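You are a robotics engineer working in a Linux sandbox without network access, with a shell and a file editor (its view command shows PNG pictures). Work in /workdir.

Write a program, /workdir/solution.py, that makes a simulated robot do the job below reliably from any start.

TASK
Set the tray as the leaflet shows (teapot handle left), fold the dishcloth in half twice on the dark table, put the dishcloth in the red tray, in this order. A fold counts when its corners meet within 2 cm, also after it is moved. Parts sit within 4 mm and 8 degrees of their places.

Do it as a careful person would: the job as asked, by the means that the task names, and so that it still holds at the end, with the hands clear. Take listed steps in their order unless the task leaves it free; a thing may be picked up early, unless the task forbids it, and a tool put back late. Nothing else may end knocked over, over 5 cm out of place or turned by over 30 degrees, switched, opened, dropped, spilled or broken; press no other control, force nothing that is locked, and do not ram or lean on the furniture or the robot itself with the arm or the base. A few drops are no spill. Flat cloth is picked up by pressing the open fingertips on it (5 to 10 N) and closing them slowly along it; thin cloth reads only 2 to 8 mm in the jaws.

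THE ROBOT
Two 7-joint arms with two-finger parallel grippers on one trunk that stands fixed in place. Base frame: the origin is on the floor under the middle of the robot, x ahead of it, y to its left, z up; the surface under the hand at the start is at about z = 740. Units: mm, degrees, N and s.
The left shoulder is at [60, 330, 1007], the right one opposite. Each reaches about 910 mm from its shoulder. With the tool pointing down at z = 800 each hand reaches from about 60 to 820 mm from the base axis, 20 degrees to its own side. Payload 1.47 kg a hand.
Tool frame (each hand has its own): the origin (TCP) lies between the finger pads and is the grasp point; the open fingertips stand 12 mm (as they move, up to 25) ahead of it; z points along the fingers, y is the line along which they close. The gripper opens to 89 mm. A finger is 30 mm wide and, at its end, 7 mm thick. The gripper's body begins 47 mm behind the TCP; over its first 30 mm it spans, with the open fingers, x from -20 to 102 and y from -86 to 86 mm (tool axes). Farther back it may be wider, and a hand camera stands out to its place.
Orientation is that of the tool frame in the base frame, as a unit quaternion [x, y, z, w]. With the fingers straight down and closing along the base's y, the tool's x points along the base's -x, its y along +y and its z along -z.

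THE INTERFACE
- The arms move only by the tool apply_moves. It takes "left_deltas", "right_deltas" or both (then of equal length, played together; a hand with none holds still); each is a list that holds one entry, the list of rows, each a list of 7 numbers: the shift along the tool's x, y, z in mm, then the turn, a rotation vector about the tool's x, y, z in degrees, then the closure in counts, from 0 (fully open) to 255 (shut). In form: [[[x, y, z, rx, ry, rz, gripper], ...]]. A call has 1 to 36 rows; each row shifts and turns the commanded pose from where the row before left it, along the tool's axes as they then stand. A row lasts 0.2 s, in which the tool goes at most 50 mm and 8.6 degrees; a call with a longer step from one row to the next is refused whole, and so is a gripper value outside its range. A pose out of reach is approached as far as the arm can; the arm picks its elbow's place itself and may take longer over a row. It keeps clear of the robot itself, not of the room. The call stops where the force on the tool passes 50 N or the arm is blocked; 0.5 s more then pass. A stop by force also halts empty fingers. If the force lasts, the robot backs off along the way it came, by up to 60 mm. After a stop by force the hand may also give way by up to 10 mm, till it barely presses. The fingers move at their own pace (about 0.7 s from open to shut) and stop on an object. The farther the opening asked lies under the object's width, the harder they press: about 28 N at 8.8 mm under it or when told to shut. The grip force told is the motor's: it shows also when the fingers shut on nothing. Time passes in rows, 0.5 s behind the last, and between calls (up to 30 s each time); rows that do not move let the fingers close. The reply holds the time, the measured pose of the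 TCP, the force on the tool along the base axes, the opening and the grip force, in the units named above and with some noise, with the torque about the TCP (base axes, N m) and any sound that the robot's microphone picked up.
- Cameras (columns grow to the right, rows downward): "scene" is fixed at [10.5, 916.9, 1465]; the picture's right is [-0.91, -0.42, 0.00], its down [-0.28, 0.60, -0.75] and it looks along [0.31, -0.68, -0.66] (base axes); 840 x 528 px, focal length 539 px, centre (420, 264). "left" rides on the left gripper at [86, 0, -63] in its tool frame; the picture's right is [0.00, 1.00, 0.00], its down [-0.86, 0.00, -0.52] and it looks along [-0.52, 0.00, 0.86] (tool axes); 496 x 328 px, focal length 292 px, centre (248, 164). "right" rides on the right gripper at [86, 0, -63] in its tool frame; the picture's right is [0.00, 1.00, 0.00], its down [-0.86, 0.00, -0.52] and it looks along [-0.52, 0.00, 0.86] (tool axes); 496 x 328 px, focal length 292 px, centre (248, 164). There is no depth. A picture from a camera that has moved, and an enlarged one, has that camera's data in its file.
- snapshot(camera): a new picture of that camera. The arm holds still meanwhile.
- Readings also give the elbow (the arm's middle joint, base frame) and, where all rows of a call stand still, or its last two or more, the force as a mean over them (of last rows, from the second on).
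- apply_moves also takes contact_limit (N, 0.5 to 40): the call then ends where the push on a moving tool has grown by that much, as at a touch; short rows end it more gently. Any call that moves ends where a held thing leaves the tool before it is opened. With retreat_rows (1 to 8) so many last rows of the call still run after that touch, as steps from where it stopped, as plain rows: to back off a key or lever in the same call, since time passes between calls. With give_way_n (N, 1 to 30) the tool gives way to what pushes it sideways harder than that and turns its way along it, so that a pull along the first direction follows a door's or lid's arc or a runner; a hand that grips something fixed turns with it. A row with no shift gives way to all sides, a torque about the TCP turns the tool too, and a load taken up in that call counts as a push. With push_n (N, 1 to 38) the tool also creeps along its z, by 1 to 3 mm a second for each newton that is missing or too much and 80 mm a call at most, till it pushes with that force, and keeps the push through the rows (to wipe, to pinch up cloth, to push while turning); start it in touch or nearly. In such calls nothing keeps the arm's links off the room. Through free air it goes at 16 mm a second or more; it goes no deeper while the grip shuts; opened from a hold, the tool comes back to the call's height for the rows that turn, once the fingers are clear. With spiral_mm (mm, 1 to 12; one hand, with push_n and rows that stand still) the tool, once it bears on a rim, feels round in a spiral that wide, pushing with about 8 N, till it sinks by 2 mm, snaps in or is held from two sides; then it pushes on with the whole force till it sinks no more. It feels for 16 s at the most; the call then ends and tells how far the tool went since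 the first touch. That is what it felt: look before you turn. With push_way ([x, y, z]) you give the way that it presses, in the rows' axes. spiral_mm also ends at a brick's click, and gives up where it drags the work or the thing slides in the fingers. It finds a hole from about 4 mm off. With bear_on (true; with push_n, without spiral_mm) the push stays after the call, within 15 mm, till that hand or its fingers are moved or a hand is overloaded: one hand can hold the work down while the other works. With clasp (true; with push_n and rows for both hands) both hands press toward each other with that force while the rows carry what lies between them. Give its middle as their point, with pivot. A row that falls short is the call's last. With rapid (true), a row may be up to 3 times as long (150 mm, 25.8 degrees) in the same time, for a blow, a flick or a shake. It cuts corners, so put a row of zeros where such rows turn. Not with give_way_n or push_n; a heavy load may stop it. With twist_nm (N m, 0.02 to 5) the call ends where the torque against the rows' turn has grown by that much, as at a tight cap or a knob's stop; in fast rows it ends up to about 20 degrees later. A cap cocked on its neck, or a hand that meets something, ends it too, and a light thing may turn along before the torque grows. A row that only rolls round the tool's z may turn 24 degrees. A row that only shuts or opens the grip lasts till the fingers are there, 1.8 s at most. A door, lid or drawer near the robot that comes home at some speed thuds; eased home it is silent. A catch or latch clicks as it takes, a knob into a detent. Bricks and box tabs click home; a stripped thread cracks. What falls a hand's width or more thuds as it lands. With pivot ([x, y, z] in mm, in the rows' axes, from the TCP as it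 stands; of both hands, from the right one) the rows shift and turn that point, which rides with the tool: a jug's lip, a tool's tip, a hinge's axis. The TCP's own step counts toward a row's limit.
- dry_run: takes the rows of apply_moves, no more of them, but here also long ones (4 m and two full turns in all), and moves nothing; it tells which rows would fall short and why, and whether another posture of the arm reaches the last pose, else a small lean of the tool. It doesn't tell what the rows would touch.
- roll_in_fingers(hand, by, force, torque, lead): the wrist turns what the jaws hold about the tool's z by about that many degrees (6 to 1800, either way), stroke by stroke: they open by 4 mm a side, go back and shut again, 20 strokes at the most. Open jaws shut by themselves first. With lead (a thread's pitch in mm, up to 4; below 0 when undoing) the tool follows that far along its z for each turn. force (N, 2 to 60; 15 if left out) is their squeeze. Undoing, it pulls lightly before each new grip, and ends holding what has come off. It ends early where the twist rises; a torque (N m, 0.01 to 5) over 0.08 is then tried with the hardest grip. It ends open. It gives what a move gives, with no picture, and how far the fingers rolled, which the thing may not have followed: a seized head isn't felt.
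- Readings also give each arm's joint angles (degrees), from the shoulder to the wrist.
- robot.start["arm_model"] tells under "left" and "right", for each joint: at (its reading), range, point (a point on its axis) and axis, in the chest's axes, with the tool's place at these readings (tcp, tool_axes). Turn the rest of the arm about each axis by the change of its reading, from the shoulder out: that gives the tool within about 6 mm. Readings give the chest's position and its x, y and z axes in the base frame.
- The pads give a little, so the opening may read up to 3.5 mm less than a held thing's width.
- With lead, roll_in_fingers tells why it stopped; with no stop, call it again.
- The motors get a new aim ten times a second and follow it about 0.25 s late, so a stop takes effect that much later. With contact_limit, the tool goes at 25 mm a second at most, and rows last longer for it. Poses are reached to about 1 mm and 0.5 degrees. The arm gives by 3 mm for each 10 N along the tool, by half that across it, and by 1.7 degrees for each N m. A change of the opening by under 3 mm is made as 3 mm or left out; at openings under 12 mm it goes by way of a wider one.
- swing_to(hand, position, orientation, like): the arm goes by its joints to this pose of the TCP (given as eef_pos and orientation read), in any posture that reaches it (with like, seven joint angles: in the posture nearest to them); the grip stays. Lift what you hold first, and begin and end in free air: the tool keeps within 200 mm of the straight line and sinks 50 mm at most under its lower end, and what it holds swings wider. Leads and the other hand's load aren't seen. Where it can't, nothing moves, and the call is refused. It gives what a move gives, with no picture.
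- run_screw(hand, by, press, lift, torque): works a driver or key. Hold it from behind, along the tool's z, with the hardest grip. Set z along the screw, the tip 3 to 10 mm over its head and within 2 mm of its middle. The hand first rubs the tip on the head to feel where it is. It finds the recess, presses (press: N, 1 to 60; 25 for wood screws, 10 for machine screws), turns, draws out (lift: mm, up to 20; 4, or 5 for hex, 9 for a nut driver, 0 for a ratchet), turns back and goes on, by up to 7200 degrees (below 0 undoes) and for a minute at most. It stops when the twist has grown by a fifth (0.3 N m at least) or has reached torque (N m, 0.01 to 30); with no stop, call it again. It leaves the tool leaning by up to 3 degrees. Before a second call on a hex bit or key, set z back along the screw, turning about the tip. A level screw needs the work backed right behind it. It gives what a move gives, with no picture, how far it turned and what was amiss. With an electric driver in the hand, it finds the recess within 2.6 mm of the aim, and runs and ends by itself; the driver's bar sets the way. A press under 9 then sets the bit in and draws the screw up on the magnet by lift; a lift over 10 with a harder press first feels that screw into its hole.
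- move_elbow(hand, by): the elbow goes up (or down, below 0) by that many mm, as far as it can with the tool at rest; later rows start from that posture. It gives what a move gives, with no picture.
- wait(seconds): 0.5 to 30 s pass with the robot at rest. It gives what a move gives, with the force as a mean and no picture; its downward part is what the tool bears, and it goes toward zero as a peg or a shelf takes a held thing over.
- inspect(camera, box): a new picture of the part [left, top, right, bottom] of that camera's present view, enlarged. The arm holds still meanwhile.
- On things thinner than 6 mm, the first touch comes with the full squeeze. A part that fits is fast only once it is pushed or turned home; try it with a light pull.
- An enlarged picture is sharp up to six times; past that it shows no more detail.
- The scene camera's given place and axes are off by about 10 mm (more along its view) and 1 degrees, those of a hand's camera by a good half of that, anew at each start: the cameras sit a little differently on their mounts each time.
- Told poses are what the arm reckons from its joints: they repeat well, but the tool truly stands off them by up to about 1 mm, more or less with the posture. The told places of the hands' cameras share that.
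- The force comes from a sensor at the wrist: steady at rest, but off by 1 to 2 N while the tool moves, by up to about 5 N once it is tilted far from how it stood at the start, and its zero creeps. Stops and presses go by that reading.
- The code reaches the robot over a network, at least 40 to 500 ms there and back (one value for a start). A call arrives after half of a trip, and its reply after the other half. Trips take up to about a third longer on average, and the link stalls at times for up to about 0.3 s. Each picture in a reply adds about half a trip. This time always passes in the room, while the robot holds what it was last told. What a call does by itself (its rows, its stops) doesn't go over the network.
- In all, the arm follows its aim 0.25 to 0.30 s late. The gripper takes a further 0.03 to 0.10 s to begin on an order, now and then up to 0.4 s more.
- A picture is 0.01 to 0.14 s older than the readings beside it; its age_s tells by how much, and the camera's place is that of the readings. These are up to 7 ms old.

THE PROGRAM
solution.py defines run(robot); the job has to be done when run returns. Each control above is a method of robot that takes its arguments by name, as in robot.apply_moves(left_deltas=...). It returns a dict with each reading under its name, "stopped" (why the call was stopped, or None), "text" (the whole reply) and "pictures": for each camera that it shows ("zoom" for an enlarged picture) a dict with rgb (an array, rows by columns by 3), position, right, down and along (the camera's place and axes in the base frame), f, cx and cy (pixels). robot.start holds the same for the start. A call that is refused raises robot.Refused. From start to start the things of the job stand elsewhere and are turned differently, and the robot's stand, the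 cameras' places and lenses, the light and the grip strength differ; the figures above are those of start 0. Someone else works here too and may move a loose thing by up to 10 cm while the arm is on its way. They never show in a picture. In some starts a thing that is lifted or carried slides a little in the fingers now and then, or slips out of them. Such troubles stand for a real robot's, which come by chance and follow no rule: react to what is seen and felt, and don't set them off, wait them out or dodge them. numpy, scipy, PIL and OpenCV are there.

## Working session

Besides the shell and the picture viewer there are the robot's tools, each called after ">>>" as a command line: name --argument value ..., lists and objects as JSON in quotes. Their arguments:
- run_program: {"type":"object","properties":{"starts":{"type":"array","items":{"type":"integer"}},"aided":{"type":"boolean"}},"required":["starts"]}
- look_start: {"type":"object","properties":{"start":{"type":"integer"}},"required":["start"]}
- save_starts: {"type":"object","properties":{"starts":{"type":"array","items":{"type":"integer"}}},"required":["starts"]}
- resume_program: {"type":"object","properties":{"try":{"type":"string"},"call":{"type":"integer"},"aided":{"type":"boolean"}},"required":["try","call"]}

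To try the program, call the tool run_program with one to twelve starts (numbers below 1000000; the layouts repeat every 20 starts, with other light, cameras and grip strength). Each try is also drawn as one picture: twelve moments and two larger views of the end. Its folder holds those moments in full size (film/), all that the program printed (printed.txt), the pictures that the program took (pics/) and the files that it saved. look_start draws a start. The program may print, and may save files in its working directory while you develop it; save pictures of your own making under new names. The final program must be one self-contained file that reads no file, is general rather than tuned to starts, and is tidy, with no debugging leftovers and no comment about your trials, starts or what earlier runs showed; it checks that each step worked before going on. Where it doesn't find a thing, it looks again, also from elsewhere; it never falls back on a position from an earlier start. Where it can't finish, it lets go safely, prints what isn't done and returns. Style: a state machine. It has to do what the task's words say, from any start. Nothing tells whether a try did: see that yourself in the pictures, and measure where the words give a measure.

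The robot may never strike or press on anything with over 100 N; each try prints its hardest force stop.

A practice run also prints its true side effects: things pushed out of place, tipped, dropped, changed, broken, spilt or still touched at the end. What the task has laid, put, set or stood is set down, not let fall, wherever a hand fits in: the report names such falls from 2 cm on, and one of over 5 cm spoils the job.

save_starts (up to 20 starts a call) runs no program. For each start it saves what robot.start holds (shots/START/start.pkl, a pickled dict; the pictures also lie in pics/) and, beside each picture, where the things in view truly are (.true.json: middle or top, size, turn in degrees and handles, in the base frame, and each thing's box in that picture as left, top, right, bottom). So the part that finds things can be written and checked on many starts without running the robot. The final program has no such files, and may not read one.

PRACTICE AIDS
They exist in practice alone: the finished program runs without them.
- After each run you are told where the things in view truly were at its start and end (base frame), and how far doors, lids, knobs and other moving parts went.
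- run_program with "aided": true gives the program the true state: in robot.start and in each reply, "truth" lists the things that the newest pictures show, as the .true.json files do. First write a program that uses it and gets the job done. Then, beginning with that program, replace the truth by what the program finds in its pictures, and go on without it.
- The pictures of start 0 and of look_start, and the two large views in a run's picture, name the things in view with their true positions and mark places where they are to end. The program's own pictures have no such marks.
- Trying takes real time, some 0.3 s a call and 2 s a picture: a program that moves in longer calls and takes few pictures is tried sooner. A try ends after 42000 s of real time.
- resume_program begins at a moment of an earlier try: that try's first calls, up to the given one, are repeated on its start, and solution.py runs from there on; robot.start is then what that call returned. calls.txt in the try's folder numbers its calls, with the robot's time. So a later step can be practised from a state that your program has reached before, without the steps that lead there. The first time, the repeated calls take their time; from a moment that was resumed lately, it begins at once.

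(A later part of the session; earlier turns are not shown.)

```bash
cd /workdir && cat src/f_fold.py src/g_run.py; cat dev/mk.sh dev/pars.py dev/hook.py dev/ts.sh
```

```text
# ---------------------------------------------------------------- folding the cloth

class ClothFolding:
    """The states in which both hands fold the dishcloth and lay it in the red tray. Each returns the next.

    The first fold hangs the cloth from its middle line and draws it out double, its open edge toward the robot.
    The second turns the right half over the left, so that all four corners lie at the near left.
    """

    HEM = 48.0              # how much of the edge is gathered for the second fold
    LANDING = 54.0          # how far beyond the fingers that edge comes to lie
    LEFT_REACH = (335, -312)    # the farthest spot at which the left hand can take an edge

    def __init__(self, rig, table, then):
        self.rig, self.left, self.right, self.table, self.then = rig, rig.left, rig.right, table, then
        self.sheet = self.flat = self.hands = None
        self.folds, self.nudges, self.in_tray = 0, 0, False

    def look_at(self, target, distance, yaw):
        return look_at(self.right, at(target, TABLE), distance, yaw, self.table.hulls())

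    def measure(self, near, distance, height, yaws=(180, 120, 240)):
        """Looks at the cloth, from elsewhere if need be, till a view shows all of it."""
        for farther, yaw in enumerate(yaws):
            view = self.look_at(near, distance + 50 * farther, yaw)
            sheet = view and find_sheet(view, near, TABLE + height)
            if sheet and sheet.whole:
                self.sheet = sheet
                return sheet
            near = sheet.centre if sheet else near
        raise Trouble('the dishcloth was not seen whole')

    def travel(self, arm, goal, width):
        travel(arm, goal, self.table.hulls(), width=width)

    def withdraw_left(self):
        pose = self.left.pose
        self.left.move(pose.raised_to(max(pose.p[2], TABLE + 120)).shifted([-15, 50, 0]),
                       Pose(np.array([max(pose.p[0], 360), max(pose.p[1] + 200, 180), TABLE + 220]), pose.yaw))

    def find_cloth(self):
        tray = self.table.tray.centre
        for spot in ((450, tray[1] - 350), (450, tray[1] - 550), (620, tray[1] - 350), (400, tray[1] - 200)):
            view = self.look_at(spot, 500, 120)
            self.sheet = view and find_sheet(view, spot)
            if self.sheet:
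                return self.find_red_tray if self.right.calibrated else self.fit_camera
        raise Trouble('the dishcloth was not found')

    def fit_camera(self):
        """Looks at the pattern from three sides, which shows how the camera sits on the hand."""
        near = self.sheet.centre
        views = [self.look_at(near + X * ahead, distance, yaw)
                 for ahead, distance, yaw in ((0, 440, 270), (20, 480, 180), (60, 440, 90))]
        sightings = [(view, find_sheet(view, near)) for view in views if view]
        sightings = [(view, sheet) for view, sheet in sightings if sheet]
        if len(sightings) > 1:
            calibrate_on_cloth(self.right, *zip(*sightings))
        if not self.right.calibrated:
            raise Trouble("the dishcloth's pattern was not seen well")
        return self.find_red_tray

    def locate_red_tray(self):
        known, cloth = self.table.red_tray, self.sheet.centre
        for spot in (known.centre if known else cloth - Y * 270, cloth - Y * 330, cloth + [150, -270, 0]):
            view = self.look_at(spot, 430, 180)
            red = view and find_red_tray(view, spot)
            if red:
                self.table.red_tray = red
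                return red
        raise Trouble('the red tray was not found')

    def find_red_tray(self):
        self.locate_red_tray()
        return self.assess

    def assess(self):
        """Tells from the cloth's size how far the folding has got."""
        sheet = self.measure(self.sheet.centre + X * 60, 440, 1.5, (90, 180, 270))
        if sheet.size.min() > 230 and (not self.flat or sheet.measures(self.flat.size, 35, 15)):
            self.flat, self.folds = self.flat or sheet, 0
            return self.take_middle
        if not self.flat:
            raise Trouble('the dishcloth does not lie open')
        if self.table.red_tray.holds(sheet.centre[None]):
            return self.check_in_tray
        return self.check_double if sheet.size[1] > 0.75 * self.flat.size[1] else self.check_stack

    def take_middle(self):
        """Pinches both ends of the middle line."""
        sheet = self.sheet
        right, left = (sheet.middle(end + sheet.y * inward, sheet.x)
                       for end, inward in zip(sheet.ends(sheet.centre, sheet.y), (22, -22)))
        yaw = heading(left - right)
        self.hands = Hands(self.rig, {self.right: Hold(right, yaw), self.left: Hold(left, yaw)})
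        for arm, hold in self.hands.holds.items():
            self.travel(arm, hold.pose(100, 46), 46)
        self.confirm_unmoved()
        self.hands.pinch(46)
        if not self.hands.have_cloth():
            raise Trouble('the fingers did not get hold of the dishcloth')
        return self.lay_double

    def confirm_unmoved(self):
        """Sees, from over the cloth, that its squares still are where they were measured."""
        squares = blue_squares(Plan(self.right.look(), self.sheet.centre, 220))
        gaps = np.linalg.norm(squares[:, None] - self.sheet.squares, axis=2)
        if not len(squares) or np.percentile(gaps.min(1), 70) > 8:
            raise Trouble('the dishcloth is not where it was')

    def lay_double(self):
        """Lifts the cloth till both halves hang, and draws them out on the table beside the red tray."""
        hands, red, length = self.hands, self.table.red_tray, self.sheet.size[0] / 2 - 27
        half = apart(*(hold.p for hold in hands.holds.values())) / 2
        x = min(red.centre[0] - 85, self.LEFT_REACH[0]) + 140
        y = max(red.hull()[:, 1].max() + 44, self.LEFT_REACH[1]) + self.sheet.size[1] / 2
        hands.holds = {self.right: Hold(at((x, y - half), TABLE), 90), self.left: Hold(at((x, y + half), TABLE), 90)}
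        run = X * (1.15 * length + 25)
        hands.must(lambda arm, hold: [arm.pose.raised_to(hold.pose(length + 15).p[2]), hold.pose(length + 15, 0, -run)],
                   pace=25, hold=4)
        hands.must(lambda arm, hold: [hold.pose(length - 15, 0, X * 40 - run), hold.pose(10)], pace=18, hold=1)
        hands.move(lambda arm, hold: [Step(width=25), Step(rows=2), arm.pose.shifted([25, 0, 12]),
                                      arm.pose.shifted([30, 0, 80])], pace=15)
        self.withdraw_left()
        self.sheet.centre = at((x - 70, y), TABLE)
        return self.check_double

    def check_double(self):
        """Halves that are out of line make the outline longer or wider than half the cloth."""
        sheet = self.measure(self.sheet.centre, 340, 3)
        self.folds = int(sheet.measures(self.flat.size / [2, 1], (8, 30), (15, 22)))
        if not self.folds:
            raise Trouble("the first fold's corners do not meet")
        return self.take_edge

    def take_edge(self):
        """Grips the right edge, the right hand by the crease and the left by the loose corners."""
        sheet, hem = self.sheet, self.HEM
        near, far = sheet.ends(sheet.centre - sheet.y * 105, sheet.x)
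        holds = {self.right: Hold(sheet.ends(far - sheet.x * 25, sheet.y)[0] + sheet.y * hem, sheet.turn + 180, -14),
                 self.left: Hold(sheet.ends(near + sheet.x * 28, sheet.y)[0] + sheet.y * hem, sheet.turn)}
        self.hands = grip = EdgeGrip(self.rig, holds, -sheet.y, hem + 5, 2)
        self.travel(self.right, grip.over(self.right, 100), grip.opening)
        self.travel(self.left, grip.over(self.left, 110).shifted(Y * 150), grip.opening)
        self.left.move(grip.over(self.left, 100))
        self.confirm_unmoved()
        grip.take()
        if not grip.have_cloth() or self.left.width < 3.3:
            NOTE(self.rig, 'BAD %.1f %.1f'%(self.left.width, self.right.width)); self.left.look()
            grip.give_back()
            raise Trouble('the fingers did not get both plies of the dishcloth')
        return self.turn_over

    def turn_over(self):
        """Carries the edge over the left half. That half slides a little meanwhile, so each hand aims by its corner."""
        sheet, hands = self.sheet, self.hands
        x, y, starts = sheet.x, sheet.y, hands.holds
        hands.holds = {arm: hold._replace(p=sheet.ends(hold.p, y)[1] - y * self.LANDING - x) for arm, hold in starts.items()}
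        hands.must(lambda arm, hold: [starts[arm].pose(25, 0, y * 15), starts[arm].pose(48, 0, y * 45),
                                      hold.pose(48, 0, -y * 15)], pace=12, hold=2)
        sides = {self.left: -1, self.right: 1}
        corners = {arm: sheet.corner(side, 1) for arm, side in sides.items()}
        for _ in range(2):
            slides = {arm: corner_slide(arm.look(), corners[arm], side * x, y) for arm, side in sides.items()}
            corners = {arm: corners[arm] + slides[arm] for arm in sides}
            hands.holds = {arm: hold.moved(x * (slides[self.left] @ x) + y * (slides[arm] @ y))
                           for arm, hold in hands.holds.items()}
            hands.must(lambda arm, hold: [hold.pose(48)], pace=8, hold=2)
        hands.shift(y * 10)
        hands.must(lambda arm, hold: [hold.pose(15)], pace=8, hold=1)
        return self.smooth

    def smooth(self):
        """Opens the jaws forward and brushes the gathered edge flat with the trailing fingers, twice."""
        hands, y = self.hands, self.sheet.y
        hands.move(lambda arm, hold: [Step(hold.pose(15, w, y * (w - 4) / 2), w) for w in (14, 24, 35, 46)], pace=12, hold=2)
        hands.move(lambda arm, hold: [hold.pose(11, 46, y * 21), hold.pose(11, 46, y * 36), Step(hold.pose(13, 24, y * 50), 24, 5)], pace=6, hold=1)
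        hands.move(lambda arm, hold: [hold.pose(50, 24, y * 50), Step(hold.pose(50, 12, -y * 32), 12)], pace=25, hold=1)
        hands.move(lambda arm, hold: [hold.pose(13, 12, -y * 32), hold.pose(12, 12, y * 25)], pace=8, hold=1)
        hands.rise(40, 12)
        corner = hands.holds[self.left].moved(y * 32 - self.sheet.x * 10)
        self.left.move(corner.pose(40), corner.pose(14), pace=12, hold=1)
        self.left.move(Step(rows=10), push_n=10)
        self.left.move(corner.pose(50), pace=12)
        self.withdraw_left()
        self.sheet.centre = self.sheet.centre + y * self.sheet.size[1] / 4
        return self.check_stack

    def top_corner(self):
        """The corner of the stack's top ply, known by its pattern."""
        flat, sheet = self.flat, self.sheet
        margin = flat.corner(1, -1) - flat.last_square(1, -1)
        return sheet.last_square(-1, 1) - turned(margin, sheet.turn - flat.turn)

    def stagger(self):
        """The way from the top ply's corner to that of the whole stack."""
        return self.sheet.corner(-1, 1) - self.top_corner()

    def is_neat(self):
        return self.sheet.measures(self.flat.size / 2, 25, 26) and np.linalg.norm(self.stagger()) < 20

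    def check_stack(self):
        self.measure(self.sheet.centre, 330, 9)
        self.folds = 1 + self.is_neat()
        return self.take_stack

    def take_stack(self):
        """Grips all four plies by the second crease while the left hand holds the corners down."""
        sheet = self.sheet
        self.locate_red_tray()
        crease, open_edge = sheet.ends(sheet.centre, sheet.y)
        hold = Hold(crease + sheet.y * 72, sheet.turn + 180, -10)
        self.hands = grip = EdgeGrip(self.rig, {self.right: hold}, -sheet.y, 82, 4)
        self.travel(self.right, grip.over(self.right, 110), grip.opening)
        self.confirm_unmoved()
        self.right.move(grip.over(self.right, 45))
        pin = Hold(sheet.ends(open_edge - sheet.y * 28, sheet.x)[0] + sheet.x * 24, sheet.turn, -20)
        self.travel(self.left, pin.pose(100, 0, Y * 120), 0)
        self.left.move(pin.pose(50), pin.pose(10), pace=20, hold=1)
        self.left.move(Step(rows=4), push_n=8, bear_on=True)
        grip.take()
        self.left.move(self.left.pose.shifted(Z * 25), pace=15)
        self.withdraw_left()
        if not grip.have_cloth(4.5):
            grip.give_back()
            raise Trouble('the fingers did not get all plies of the folded dishcloth')
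        return self.lay_in_tray

    def lay_in_tray(self):
        """Draws the stack over the tray's rim, lets the arch spring open and pats it flat."""
        red, arm = self.table.red_tray, self.right
        hold, y = Hold(red.centre, red.turn + 180), way(red.turn + 90)
        path = ((220, 55), (140, 62), (85, 55), (27, 38), (3, 22), (0, 18))
        self.hands.must(lambda *_: [hold.pose(height, 0, y * behind) for behind, height in path], pace=15, hold=1)
        arm.move(*[Step(hold.pose(18, w, -y * (w - 12) / 2), w) for w in (36, 60, 85)], hold=3)
        arm.move(arm.pose.shifted(Z * 60), Step(hold.pose(60, 0, -y * 32), 0, 4), pace=15, hold=1)
        arm.move(hold.pose(16, 0, -y * 32), pace=8, hold=1)
        arm.move(Step(rows=3), push_n=4)
        self.hands.rise(70, 20)
        self.sheet.centre = red.centre
        return self.check_in_tray

    def check_in_tray(self):
        sheet = self.measure(self.sheet.centre, 330, 14)
        self.in_tray = self.table.red_tray.holds(sheet.edge)
        if self.in_tray and self.stagger() @ sheet.y > 14 and self.nudges < 3:
            return self.square_up
        self.folds = min(self.folds, 1 + self.is_neat())
        return self.then

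    def square_up(self):
        """Slides the open edge against the tray's side, where the plies that stand out are held back."""
        sheet, red, arm = self.sheet, self.table.red_tray, self.right
        y = way(red.turn + 90)
        room = max(red.HALF[1] - 6 - (sheet.corner(-1, 1) - red.centre) @ y, 0)
        spot = Hold(self.top_corner() + sheet.x * 30 - sheet.y * 42, red.turn + 180)
        self.travel(arm, spot.pose(60), 0)
        arm.must(spot.pose(21), pace=12, hold=2)
        arm.move(Step(rows=8), push_n=2, bear_on=True)
        arm.move(arm.pose.shifted(y * (room + 8)), pace=2, push_n=2, bear_on=True)
        arm.move(arm.pose.shifted(Z * 60), pace=12)
        self.nudges += 1
        return self.check_in_tray

    def left_undone(self):
        steps = (("the first fold's corners do not meet", self.folds > 0),
                 ("the second fold's corners do not meet", self.folds > 1),
                 ('the dishcloth is not in the red tray', self.in_tray))
        return [lack for lack, done in steps if not done]

    def let_go(self):
        """Lowers cloth that is still held, opens the fingers and lifts both hands clear."""
        holding = [arm for arm in (self.left, self.right) if arm.asked < 1 < arm.width]
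        if holding:
            self.rig.move({arm: [arm.pose.raised_to(TABLE + 40)] for arm in holding}, pace=5, contact_limit=8)
            self.rig.move({arm: [Step(width=40)] for arm in holding}, hold=3)
        self.rig.move({arm: [arm.pose.raised_to(max(arm.pose.p[2], TABLE + 140))] for arm in (self.left, self.right)}, pace=20)
        if self.left.pose.p[1] < 170:
            self.withdraw_left()

    def recover(self):
        self.let_go()
        return self.find_cloth


# ---------------------------------------------------------------- the job

PATIENCE = 6    # how many troubles in a row are met before the job is given up


def run(robot):
    """Runs the states one after the other. After a trouble the hands let go, look again and go on from there."""
    rig, table = Rig(robot), Table()
    cloth = ClothFolding(rig, table, then=None)
    tea = TraySetting(rig, table, then=cloth.find_cloth)
    state, troubles = tea.find_tray, Counter()
    rig.rest()
    while state:
        job = state.__self__
        try:
            state = state()
        except (Trouble, robot.Refused, ValueError, IndexError) as trouble:
            print(f'{state.__name__}: {trouble}')
            stage = job, len(job.left_undone())
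            troubles[stage] += 1
            if troubles[stage] > PATIENCE:
                with suppress(Trouble, robot.Refused):
                    job.let_go()
                break
            state = getattr(trouble, 'remedy', None) or job.recover
    rig.rest()
    undone = tea.left_undone() + cloth.left_undone()
    print('Not done: ' + '; '.join(undone) + '.' if undone else 'Done.')
cd /workdir; cat src/[a-g]_*.py dev/devtools.py dev/pars.py dev/hook.py > solution.py; python3 -c "import solution"
CLOTH_ONLY=False
PARS=[dict()]
KINDS={'clay teapot':TEAPOT,'tea strainer':STRAINER,'teapot lid':TEAPOT_LID,'green tea caddy':CADDY,'caddy lid':CADDY_LID,'tasting cup':CUP}
G={}
def tfoot(t):
    f=at(t['centre'],t['foot_top_z'][0]); return f+turned([12.8,26.7,0],t['yaw']) if t['name']=='clay teapot' else f
def terr(rig,part):
    T=[t for t in rig.truth or [] if KINDS.get(t['name']) is part.kind]
    if not T: return None
    t=min(T,key=lambda t:apart(tfoot(t),part.foot)); return np.round(part.foot-tfoot(t),1).tolist()+([round(wrap(part.turn-t['yaw']+90))] if part.kind is TEAPOT else [])+[t.get('tilt')]
def corners(rig):
    rig.reply=rig.robot.wait(seconds=.5)
    t=[t for t in rig.reply['truth'] if t['name']=='dishcloth'] or [t for t in rig.truth if t['name']=='dishcloth']
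    return np.array(t[0]['own_corners'])[[1,0,2,3]],t[0]
def rep(rig,tag):
    c,t=corners(rig); d=np.linalg.norm(c[:,None]-c,axis=2); d2=np.linalg.norm((c[:,None]-c)[...,:2],axis=2)
    mv='' if 'NL' not in G or np.linalg.norm(c[1]-G['NL'])>60 else '(%d %d)'%tuple((c[1]-G['NL'])[:2]); G['NL']=c[1]
    log(tag+mv,'|'.join(' '.join(str(int(round(v))) for v in q) for q in c[[0,2,3]]-c[1]),*(('max',int(d.max()),int(d2.max())) if tag[0]!=' ' else ())); return c
ZS=[]
def shot(view,c,half,label):
    p=Plan(view,c,half,half/120); im=np.ascontiguousarray((p.rgb*(.4+.6*p.seen[...,None]))[::-1,::-1,::-1][:240,:240]).astype(np.uint8)
    cv2.putText(im,label,(3,18),0,.6,(0,255,255),2); ZS.append(im); cv2.imwrite('z.png',np.hstack(ZS))
LAST={}
_look2=Arm.look
def look2(self,label=''):
    import inspect as I
    LAST[self.name]=v=_look2(self,label or I.stack()[1].function); return v
Arm.look=look2
_fc=corner_slide
def corner_slide(view,near,x,y):
    c=_fc(view,near,x,y); log(' '+view.arm.name[0]+('?' if not c.any() else '%d/%d'%tuple(c[:2].round()) if view.arm.name=='left' else '%d'%round(c[1]))); return c
NOTE=rep
RV=[]
def REVIEW(part,fits,ring):
    RV.append((min(f.support for f in fits),apart(np.mean([f.foot for f in fits],0),ring),apart(fits[0].foot,fits[-1].foot)))
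_mv2=Rig.move; PUTS=[]
def move2(self,paths,*a,**k):
    s=_mv2(self,paths,*a,**k)
    if k.get('contact_limit')==5: PUTS.append(round(self.left.pose.p[2]-paths[self.left][0].p[2]-16))
    if G.get('state')=='smooth':
        G['n']+=1
        if G['n']==2: rep(self,' sw1')
    return s
Rig.move=move2
def after(job,n):
    table=job.table; rig=job.rig if hasattr(job,'rig') else job.arm.rig; L,R=rig.left,rig.right
    if n=='grip': G['f0']=job.held.foot
    if n=='carry':
        e=terr(rig,job.held.now())
        if e and (np.linalg.norm(e[:3])>2.8 or e[-1]>2) or (G['f0']!=job.held.foot).any(): log('slide',job.part.kind.name,len(META),job.held.foot-G['f0'],'err',e)
    if n=='check':
        e=terr(rig,replace(job.part,foot=at(min((table.tray.ring(k) for k in range(6)),key=lambda r:apart(r,job.part.foot)),job.part.foot[2]),turn=90))
        if e and (np.linalg.norm(e[:3])>2.8 or e[-1]>1): log('off',job.part.kind.name,e)
    if n=='review': r=np.array(RV[-6:]); log('TEA',int(rig.reply['time_s']),PUTS,np.r_[r[:,0].min(),r[:,1:].max(0)])
    if n=='check_double': c,_=corners(rig); G['NL']=c[1]; log('e1',(c[:2]-c[2:]).astype(int)[:,:2].ravel().tolist(),job.sheet.size.round())
    if n in('take_edge','take_stack'): log(' w',L.width,R.width)
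    if n=='turn_over': c=rep(rig,' down')
    if n in('check_stack','check_in_tray'):
        c=rep(rig,n[-5:].upper()); s=job.sheet; log(' sz',*s.size.round(),'st',*job.stagger()[:2].round(),'' if job.is_neat() else 'UNNEAT'); shot(LAST['right'],s.centre,125,n[-5:])
def hook(cls,n):
    import functools,traceback
    f=getattr(cls,n)
    @functools.wraps(f)
    def g(job):
        G['state']=n; G['n']=0; rig=job.rig if hasattr(job,'rig') else job.arm.rig
        if n=='survey' and CLOTH_ONLY:
            t=job.table; t.leaflet=np.vstack([t.leaflet,[[t.tray.centre[0]-150,t.tray.centre[1]-60,130,815]]]); rig.left.go_to_rest(); job.todo=[]; return job.then
        try: r=f(job)
        except Trouble as e:
            log('TROUBLE',n,str(e)[:90],int(rig.reply['time_s']),'pic',len(META),rig.left.width,rig.right.width,(job.part and terr(rig,job.part)) if cls is TraySetting else job.sheet and job.sheet.size)
            if cls is ClothFolding and job.sheet:
                shot(LAST['right'],job.sheet.centre,200,n)
                if n in('check_stack','check_in_tray'): after(job,n)
            raise
        except Exception: log(traceback.format_exc()[-700:]); raise
        try: after(job,n)
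        except Exception: log('HOOK',traceback.format_exc()[-400:])
        return r
    setattr(cls,n,g)
import inspect as _I
for cls in (TraySetting,ClothFolding):
    for n,f in list(vars(cls).items()):
        if _I.isfunction(f) and len(_I.signature(f).parameters)==1 and 'return self.' in _I.getsource(f) and n not in('is_neat','seat','stagger'): hook(cls,n)
_run=run
def run(robot):
    par=PARS[int(robot.start['pictures']['scene']['position'][0]*10)%len(PARS)]; globals().update(par)
    if len(PARS)>1: log('PAR',*par.values())
    try: _run(robot)
    except Exception: pass
    finally: dump()
for d in /workdir/runs/$1_start*; do printf -- "--- ${d##*start}"; cut -c1-700 $d/log.txt | tr -d ',' | sed 's/-0\.0 /0 /g; s/\.0\b//g' | awk '/^ /{printf "%s",$0;next}{printf "\n%s",$0}END{print ""}' | tr -s ' '; done
```

View /workdir/dev/a.png

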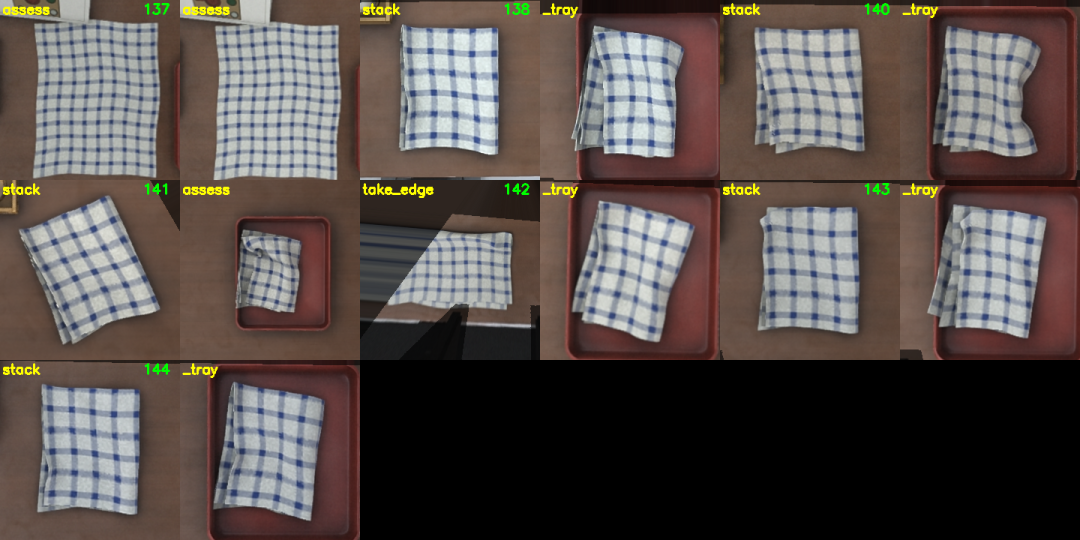

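```bash
cd /workdir && cat src/e_tea.py
```

```text
# ---------------------------------------------------------------- setting the tray

class Place(NamedTuple):
    """A place in the leaflet. Heights count from the tray's floor."""
    kind: Kind
    ring: int
    seat: float         # height of the part's foot when it sits there
    brim: float         # height of what it has to pass into or over
    play: float = 2.0   # how far above its seat the hand may feel a touch when it has gone in
    push: float = 0.0   # N with which it is pushed home


LEAFLET = (Place(TEAPOT, 0, 0, 5, play=2.5), Place(STRAINER, 0, 30, 64, play=12), Place(TEAPOT_LID, 0, 59, 66, play=4),
           Place(CADDY, 1, 0, 5), Place(CADDY_LID, 1, 56, 70, play=11, push=15),
           *(Place(CUP, k, 0, 5) for k in (5, 4, 3, 2)))
HANDLE_LEFT = 90.0
SQUEEZE = 11.0      # how far under a part's width the jaws are driven


class Table:
    """What is known to stand on the table."""

    def __init__(self):
        self.tray, self.red_tray, self.leaflet, self.parts = None, None, None, []

    @property
    def loose(self):
        return [part for part in self.parts if not part.placed]

    def hulls(self, *but):
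        hulls = [[[0, 0, 0, 0]], self.tray and self.tray.hull(), self.red_tray and self.red_tray.hull(), self.leaflet]
        return np.vstack([h for h in hulls if h is not None] + [part.hull() for part in self.parts if part not in but])

    def on_ring(self, index):
        """The parts that are set on this ring, from the bottom up."""
        return sorted((part for part in self.parts if part.placed and apart(part.foot, self.tray.ring(index)) < 15),
                      key=lambda part: part.foot[2])

    @property
    def free_rings(self):
        return [k for k in range(len(RINGS)) if not self.on_ring(k)]

    def sight_loose(self, view, kinds, near, half):
        """The parts of these kinds that the view shows standing loose on the table or on the tray."""
        def on_tray(sighting):
            kind, foot = sighting.part.kind, sighting.part.foot
            if clearance(foot[None], self.tray.hull()) > 0:
                return sighting
            rim = view.onto(view.project(foot + Z * kind.rim.height), TRAY_FLOOR + 2 + kind.rim.height)
            return sight_part(view, kind, rim - Z * kind.rim.height)

        taken = np.vstack([self.leaflet] + [part.hull() for part in self.parts if part.placed])
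        sightings = [on_tray(s) for kind in kinds for s in find_parts(view, kind, at(near, TABLE), half)]
        return [s for s in sightings if s and clearance(s.part.foot[None], taken) > 12]

    def move_tray(self, tray):
        for part in self.parts:
            if part.placed:
                part.foot = tray.centre + turned(part.foot - self.tray.centre, tray.turn - self.tray.turn)
                part.turn += tray.turn - self.tray.turn
        self.tray = tray

    def take_stock(self, sightings, wanted):
        """Takes for the loose parts those on which two views agree. Returns the kinds that are still missing."""
        def votes(one):
            return sum(s.score - 0.45 for s in sightings
                       if s.part.kind is one.part.kind and apart(s.part.foot, one.part.foot) < 5)

        missing, found = list(wanted), []
        for sighting in sorted(sightings, key=lambda s: (-votes(s), -s.score)):
            part = sighting.part
            if votes(sighting) > 0.6 and part.kind in missing and all(apart(part.foot, p.foot) > 40 for p in found):
                missing.remove(part.kind)
                found.append(part)
        self.parts = [part for part in self.parts if part.placed] + found
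        return missing

    def update(self, view):
        """Follows the loose parts in a close view. Returns those that it shows."""
        shown = []
        for part in self.loose:
            sighting = sight_part(view, part.kind, part.foot, 5)
            if not sighting and fit_rim(view, part.kind.rim, part.foot).seen > 0.8:
                others = [p for p in self.loose if p is not part]
                sighting = next((s for s in self.sight_loose(view, [part.kind], part.foot, 120)
                                 if s.score > 0.6 and all(apart(s.part.foot, p.foot) > 45 for p in others)), None)
            if sighting:
                part.foot = sighting.part.foot
                part.turn = sighting.part.turn if sighting.score > 0.55 else part.turn
                shown.append(part)
        return shown


class TraySetting:
    """The states in which the left hand sets the tray. Each returns the next."""

    SURVEY = (((-140, -90), 400, 180), ((-140, 150), 400, 180), ((-20, 270), 420, 180), ((120, 170), 450, 180),
              ((-110, -40), 380, 270), ((-100, 220), 380, 90), ((80, 260), 400, 90), ((-200, 60), 330, 270),
              ((60, -100), 450, 180), ((-60, 380), 420, 180))
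    PROBES = [0 * X] + [r * way(a) for r, angles in ((2.4, (0, 180, 90, 270)), (4.8, range(0, 360, 45)), (7.2, (0, 180)))
                        for a in angles]

    def __init__(self, rig, table, then):
        self.arm, self.table, self.then = rig.left, table, then
        self.todo = list(LEAFLET)
        self.part = self.goal = self.grasp = self.held = None

    @property
    def place(self):
        return self.todo[0]

    def look_at(self, target, distance, yaw):
        return look_at(self.arm, target, distance, yaw, self.table.hulls())

    def find_tray(self):
        table = self.table
        for spot in ((520, 230), (520, 60), (520, 400), (650, 230)):
            view = self.look_at(at(spot, TABLE), 540, 180)
            tray = view and find_tray(view, at(spot, TABLE))
            if not tray:
                continue
            if len(table.free_rings) > 2:
                tray = fit_tray(view, tray, table.free_rings, (0, 180))
            if not table.tray or apart(tray.centre, table.tray.centre) > 6:
                table.move_tray(Tray(at(tray.centre, TABLE), tray.turn))
            return self.find_leaflet
        raise Trouble('the bamboo tray was not found')

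    def find_leaflet(self):
        table = self.table
        for shift in ((100, -20), (120, 130), (120, -170), (220, 0)):
            view = self.look_at(table.tray.centre + at(shift, 0), 540, 180)
            leaflet = view and find_leaflet(view, table.tray)
            if leaflet is not None:
                table.leaflet = leaflet
                return self.measure_tray if table.free_rings else self.survey
        raise Trouble('the leaflet was not found')

    def measure_tray(self):
        """Measures the rings from three sides, which also shows how the camera sits on the hand."""
        table, free, sightings = self.table, self.table.free_rings, []
        for shift, distance, yaw in (((0, 20), 300, 270), ((0, 0), 250, 180), ((0, -20), 300, 90)):
            view = self.look_at(table.tray.centre + at(shift, 0), distance, yaw)
            rings = view and see_rings(view, fit_tray(view, table.tray, free), free)
            if rings:
                sightings.append((view, np.array(list(rings)), view.project(list(rings.values())), RING_TOP))
        if not self.arm.calibrated and len(sightings) == 3:
            calibrate(self.arm, sightings)
        if not self.arm.calibrated:
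            raise Trouble("the tray's rings were not seen well")
        rings = [ring for view, ids, pixels, z in sightings for ring in zip(ids, view.onto(pixels, z))]
        if len(rings) > 1:
            table.move_tray(tray_through(rings, table.tray))
        for part in table.on_ring(0)[-1:] + table.on_ring(1)[-1:]:
            fits = [fit_rim(view, part.kind.rim, part.foot, 5) for view, *_ in sightings]
            part.foot = np.mean([fit.foot for fit in fits if fit.good] or [part.foot], axis=0)
        return self.survey

    def survey(self):
        """Looks round the tray till all parts that are not yet on it are found."""
        table, wanted, sightings = self.table, [place.kind for place in self.todo], []
        missing = wanted
        for shift, distance, yaw in self.SURVEY:
            view = self.look_at(table.tray.centre + at(shift, 0), distance, yaw)
            if view:
                sightings += table.sight_loose(view, set(wanted), table.tray.centre + at(shift, 0), 380)
                missing = table.take_stock(sightings, wanted)
            if not missing:
                return self.choose
        raise Trouble(f'the {missing[0].name} was not found')

    def choose(self):
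        """Takes up the leaflet's next step."""
        if not self.todo:
            return self.review
        if abs(self.arm.reading('joint angles')[2]) > 35:
            self.arm.move(self.arm.pose.raised_to(max(self.arm.pose.p[2], TABLE + 230)))
            self.arm.go_to_rest()
        ring = self.table.tray.ring(self.place.ring)
        self.part = min((p for p in self.table.loose if p.kind is self.place.kind), key=lambda p: apart(p.foot, ring))
        return self.approach

    def seat(self):
        """The part as it is to sit."""
        below = self.table.on_ring(self.place.ring)
        centre = self.table.tray.ring(self.place.ring)
        if below:
            centre = 0.25 * centre + 0.75 * below[-1].foot
        return Part(self.place.kind, at(centre, TRAY_FLOOR + self.place.seat), HANDLE_LEFT + self.table.tray.turn)

    def approach(self):
        """Goes over the part and sees whether it and its neighbours still stand where they stood."""
        table, part, kind = self.table, self.part, self.part.kind
        before = np.array([p.foot for p in table.loose])
        self.grasp = plan_grasp(self.arm, part, self.seat(), table.hulls(part, *table.on_ring(self.place.ring)))
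        hover = grasp_pose(part, self.grasp.take, self.grasp.pitch).shifted(Z * (kind.top - kind.grip + 70))
        travel(self.arm, hover, table.hulls(), width=opening_for(kind))
        if part not in table.update(self.arm.look()):
            raise Trouble(f'the {kind.name} is not where it was')
        return self.approach if abs(before - [p.foot for p in table.loose]).max() > 8 else self.grip

    def grip(self):
        arm, part, kind = self.arm, self.part, self.part.kind
        pose = grasp_pose(part, self.grasp.take, self.grasp.pitch)
        above = pose.shifted(Z * (kind.top - kind.grip + 15))
        arm.move(above, hold=1)
        arm.settle(above)
        fit = fit_rim(arm.look(), kind.rim, part.foot)
        if fit.support < 0.4 or apart(fit.foot, part.foot) > 4:
            raise Trouble(f'the {kind.name} is not where it was')
        arm.move(pose, pace=5, contact_limit=6)
        if arm.pose.p[2] > pose.p[2] + 4:
            raise Trouble(f'the fingers met something above the {kind.name}')
        arm.move(Step(width=kind.width - SQUEEZE, rows=2), hold=2)
        if abs(arm.width - kind.width + 1) > 3.5:
            raise Trouble(f'the fingers did not shut squarely on the {kind.name}')
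        self.held = Held(arm, part)
        return self.carry

    def carry(self):
        arm, table, held = self.arm, self.table, self.held
        goal = self.seat()
        over = replace(goal, foot=at(goal.foot, TRAY_FLOOR + self.place.brim + 20))
        convey(arm, held.now(), held.pose_for(over, self.grasp.put), table.hulls(self.part))
        held.follow(arm.look())
        return self.set_down

    def set_down(self):
        """Lowers the part till it touches; where it lands on the brim, it is lifted and tried a little aside."""
        arm, held, place, goal = self.arm, self.held, self.place, self.seat()
        for shift in self.PROBES:
            pose = held.pose_for(goal, self.grasp.put).shifted(turned(shift, self.grasp.put))
            above = pose.shifted(Z * (place.brim - place.seat + 5))
            arm.move(arm.pose.raised_to(max(arm.pose.p[2], above.p[2])), above, hold=1)
            arm.settle(above)
            arm.move(pose.shifted(-Z * 16), pace=2.5, contact_limit=5)
            held.check()
            if arm.pose.p[2] < pose.p[2] + place.play:
                break
        else:
            raise Trouble(f'the {place.kind.name} did not go into its place')
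        if place.push:
            arm.move(Step(rows=10), push_n=place.push)
        self.part.foot, self.part.turn = goal.foot, goal.turn
        arm.move(Step(width=place.kind.width + 8), hold=2)
        self.held = None
        arm.move(arm.pose.shifted(Z * (place.kind.top - place.kind.grip + 65)), pace=20, hold=1)
        return self.check

    def check(self):
        """Sees whether the part sits in its place; if not, it is taken again."""
        part, goal, view = self.part, self.seat(), self.arm.look()
        fit = fit_rim(view, part.kind.rim, part.foot, 6)
        if fit.support < 0.4:
            raise Trouble(f'the {part.kind.name} is not where it was set')
        part.foot = fit.foot
        if part.kind is TEAPOT:
            part.turn = handle_heading(view, part.foot)[0]
        if apart(part.foot, goal.foot) > (4 if self.place.seat else 3.2) or abs(wrap(part.turn - goal.turn)) > 5.5:
            raise Trouble(f'the {part.kind.name} does not sit in its place', self.approach)
        self.confirm_tray(view)
        part.placed = True
        self.todo.pop(0)
        self.table.update(view)
        return self.choose

    def confirm_tray(self, view):
        """Makes sure that the tray has stayed: by a ring in this view, else by its outline from above."""
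        tray = self.table.tray
        if not see_rings(view, tray, set(self.table.free_rings) - {self.place.ring}):
            view = self.look_at(tray.centre, 450, 180)
            outline = view and find_tray(view, tray.centre)
            if outline and apart(outline.centre, tray.centre) > 8:
                raise Trouble('the bamboo tray is not where it was')

    def review(self):
        """Looks at the set tray from both ends. A part that sits too high seems to stand in two places."""
        table = self.table
        views = [self.look_at(table.tray.centre + Y * aside, 380, 180) for aside in (-110, 110)]
        for place in {place.ring: place for place in LEAFLET}.values():
            part, ring = table.on_ring(place.ring)[-1], table.tray.ring(place.ring)
            fits = [fit_rim(view, part.kind.rim, part.foot, 6) for view in views if view]
            feet = [fit.foot for fit in fits if fit.support > 0.4]
            REVIEW(part, fits, ring)
            part.foot = np.mean(feet or [part.foot], axis=0)
            if not feet or apart(part.foot, ring) > 4.5 or apart(feet[0], feet[-1]) > 3.5:
                part.placed, self.todo = False, [place]
                raise Trouble(f'the {part.kind.name} no longer sits in its place', self.choose if feet else None)
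        self.arm.go_to_rest()
        return self.then

    def left_undone(self):
        return [f'the {place.kind.name} is not set' for place in self.todo]

    def let_go(self):
        """Sets a part that is still held back where it was taken, and lifts the open hand clear."""
        arm, held, self.held = self.arm, self.held, None
        if held and held.holds:
            with suppress(Trouble):
                convey(arm, held.now(), held.pose.shifted(Z * 20), self.table.hulls(held.part))
            arm.move(arm.pose.shifted(Z * (TABLE - held.now().foot[2] - 10)), pace=5, contact_limit=5)
        if self.part:
            arm.move(Step(width=min(max(arm.width, self.part.kind.width) + 8, OPEN)), hold=2)
        arm.move(arm.pose.raised_to(max(arm.pose.p[2], TABLE + 170)), Step(width=OPEN), pace=20)

    def recover(self):
        self.let_go()
        return self.find_tray


class Held:
    """A part in the hand: its foot and its axis in the tool's frame."""

    SLIDES = ((0, 0), (0, 6), (0, -6), (0, 12), (0, -12), (7, 0), (-7, 0), (7, 8), (-7, 8), (0, 18))

    def __init__(self, arm, part):
        self.arm, self.part, self.pose = arm, part, arm.pose
        self.foot = (part.foot - arm.pose.p) @ arm.pose.axes * [1, 0, 1]
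        self.axis = Z @ arm.pose.axes
        self.first = self.measure(arm.look())

    def measure(self, view, slides=((0, 0),)):
        """Foot and axis as the view shows them, sought at each of these slides in turn; or None."""
        pose = view.pose
        for x, z in slides:
            fit = fit_rim(view, self.part.kind.rim, pose.to_base(self.foot + [x, 0, z]), 5, loose=True)
            if fit.seen > 0.4 and fit.support > (0.95 if x or z else 0.8):
                return (fit.foot - pose.p) @ pose.axes, fit.axis @ pose.axes
        return None

    @property
    def holds(self):
        return self.arm.width > self.part.kind.width - SQUEEZE + 2.5

    def check(self):
        if not self.holds:
            raise Trouble(f'the {self.part.kind.name} slipped out of the fingers')

    def follow(self, view):
        """Takes account of a slide in the fingers. A small one along the line of sight can't be told from none."""
        self.check()
        last = self.measure(view, self.SLIDES)
        if self.first and last:
            slide, tilt = np.subtract(last, self.first)
            sight = self.foot + self.axis * self.part.kind.rim.height - CAMERA_PLACE
            slide -= sight * np.clip(slide[0], -5.5, 5.5) / sight[0]
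            if np.linalg.norm(slide) > 3:
                self.foot = self.foot + slide * [1, 0, 1]
            if np.linalg.norm(tilt) > 0.12:
                self.axis = self.axis + tilt

    def now(self):
        pose = self.arm.pose
        return replace(self.part, foot=pose.to_base(self.foot), turn=self.part.turn + pose.yaw - self.pose.yaw)

    def pose_for(self, goal, yaw):
        """The pose of the hand with which the part stands upright as the goal."""
        if self.part.kind is TEAPOT:
            yaw = self.pose.yaw + goal.turn - self.part.turn
        pose = Pose(goal.foot, yaw, float(np.degrees(np.arctan2(self.axis[0], -self.axis[2]))))
        return pose.shifted(-pose.axes @ self.foot)
```

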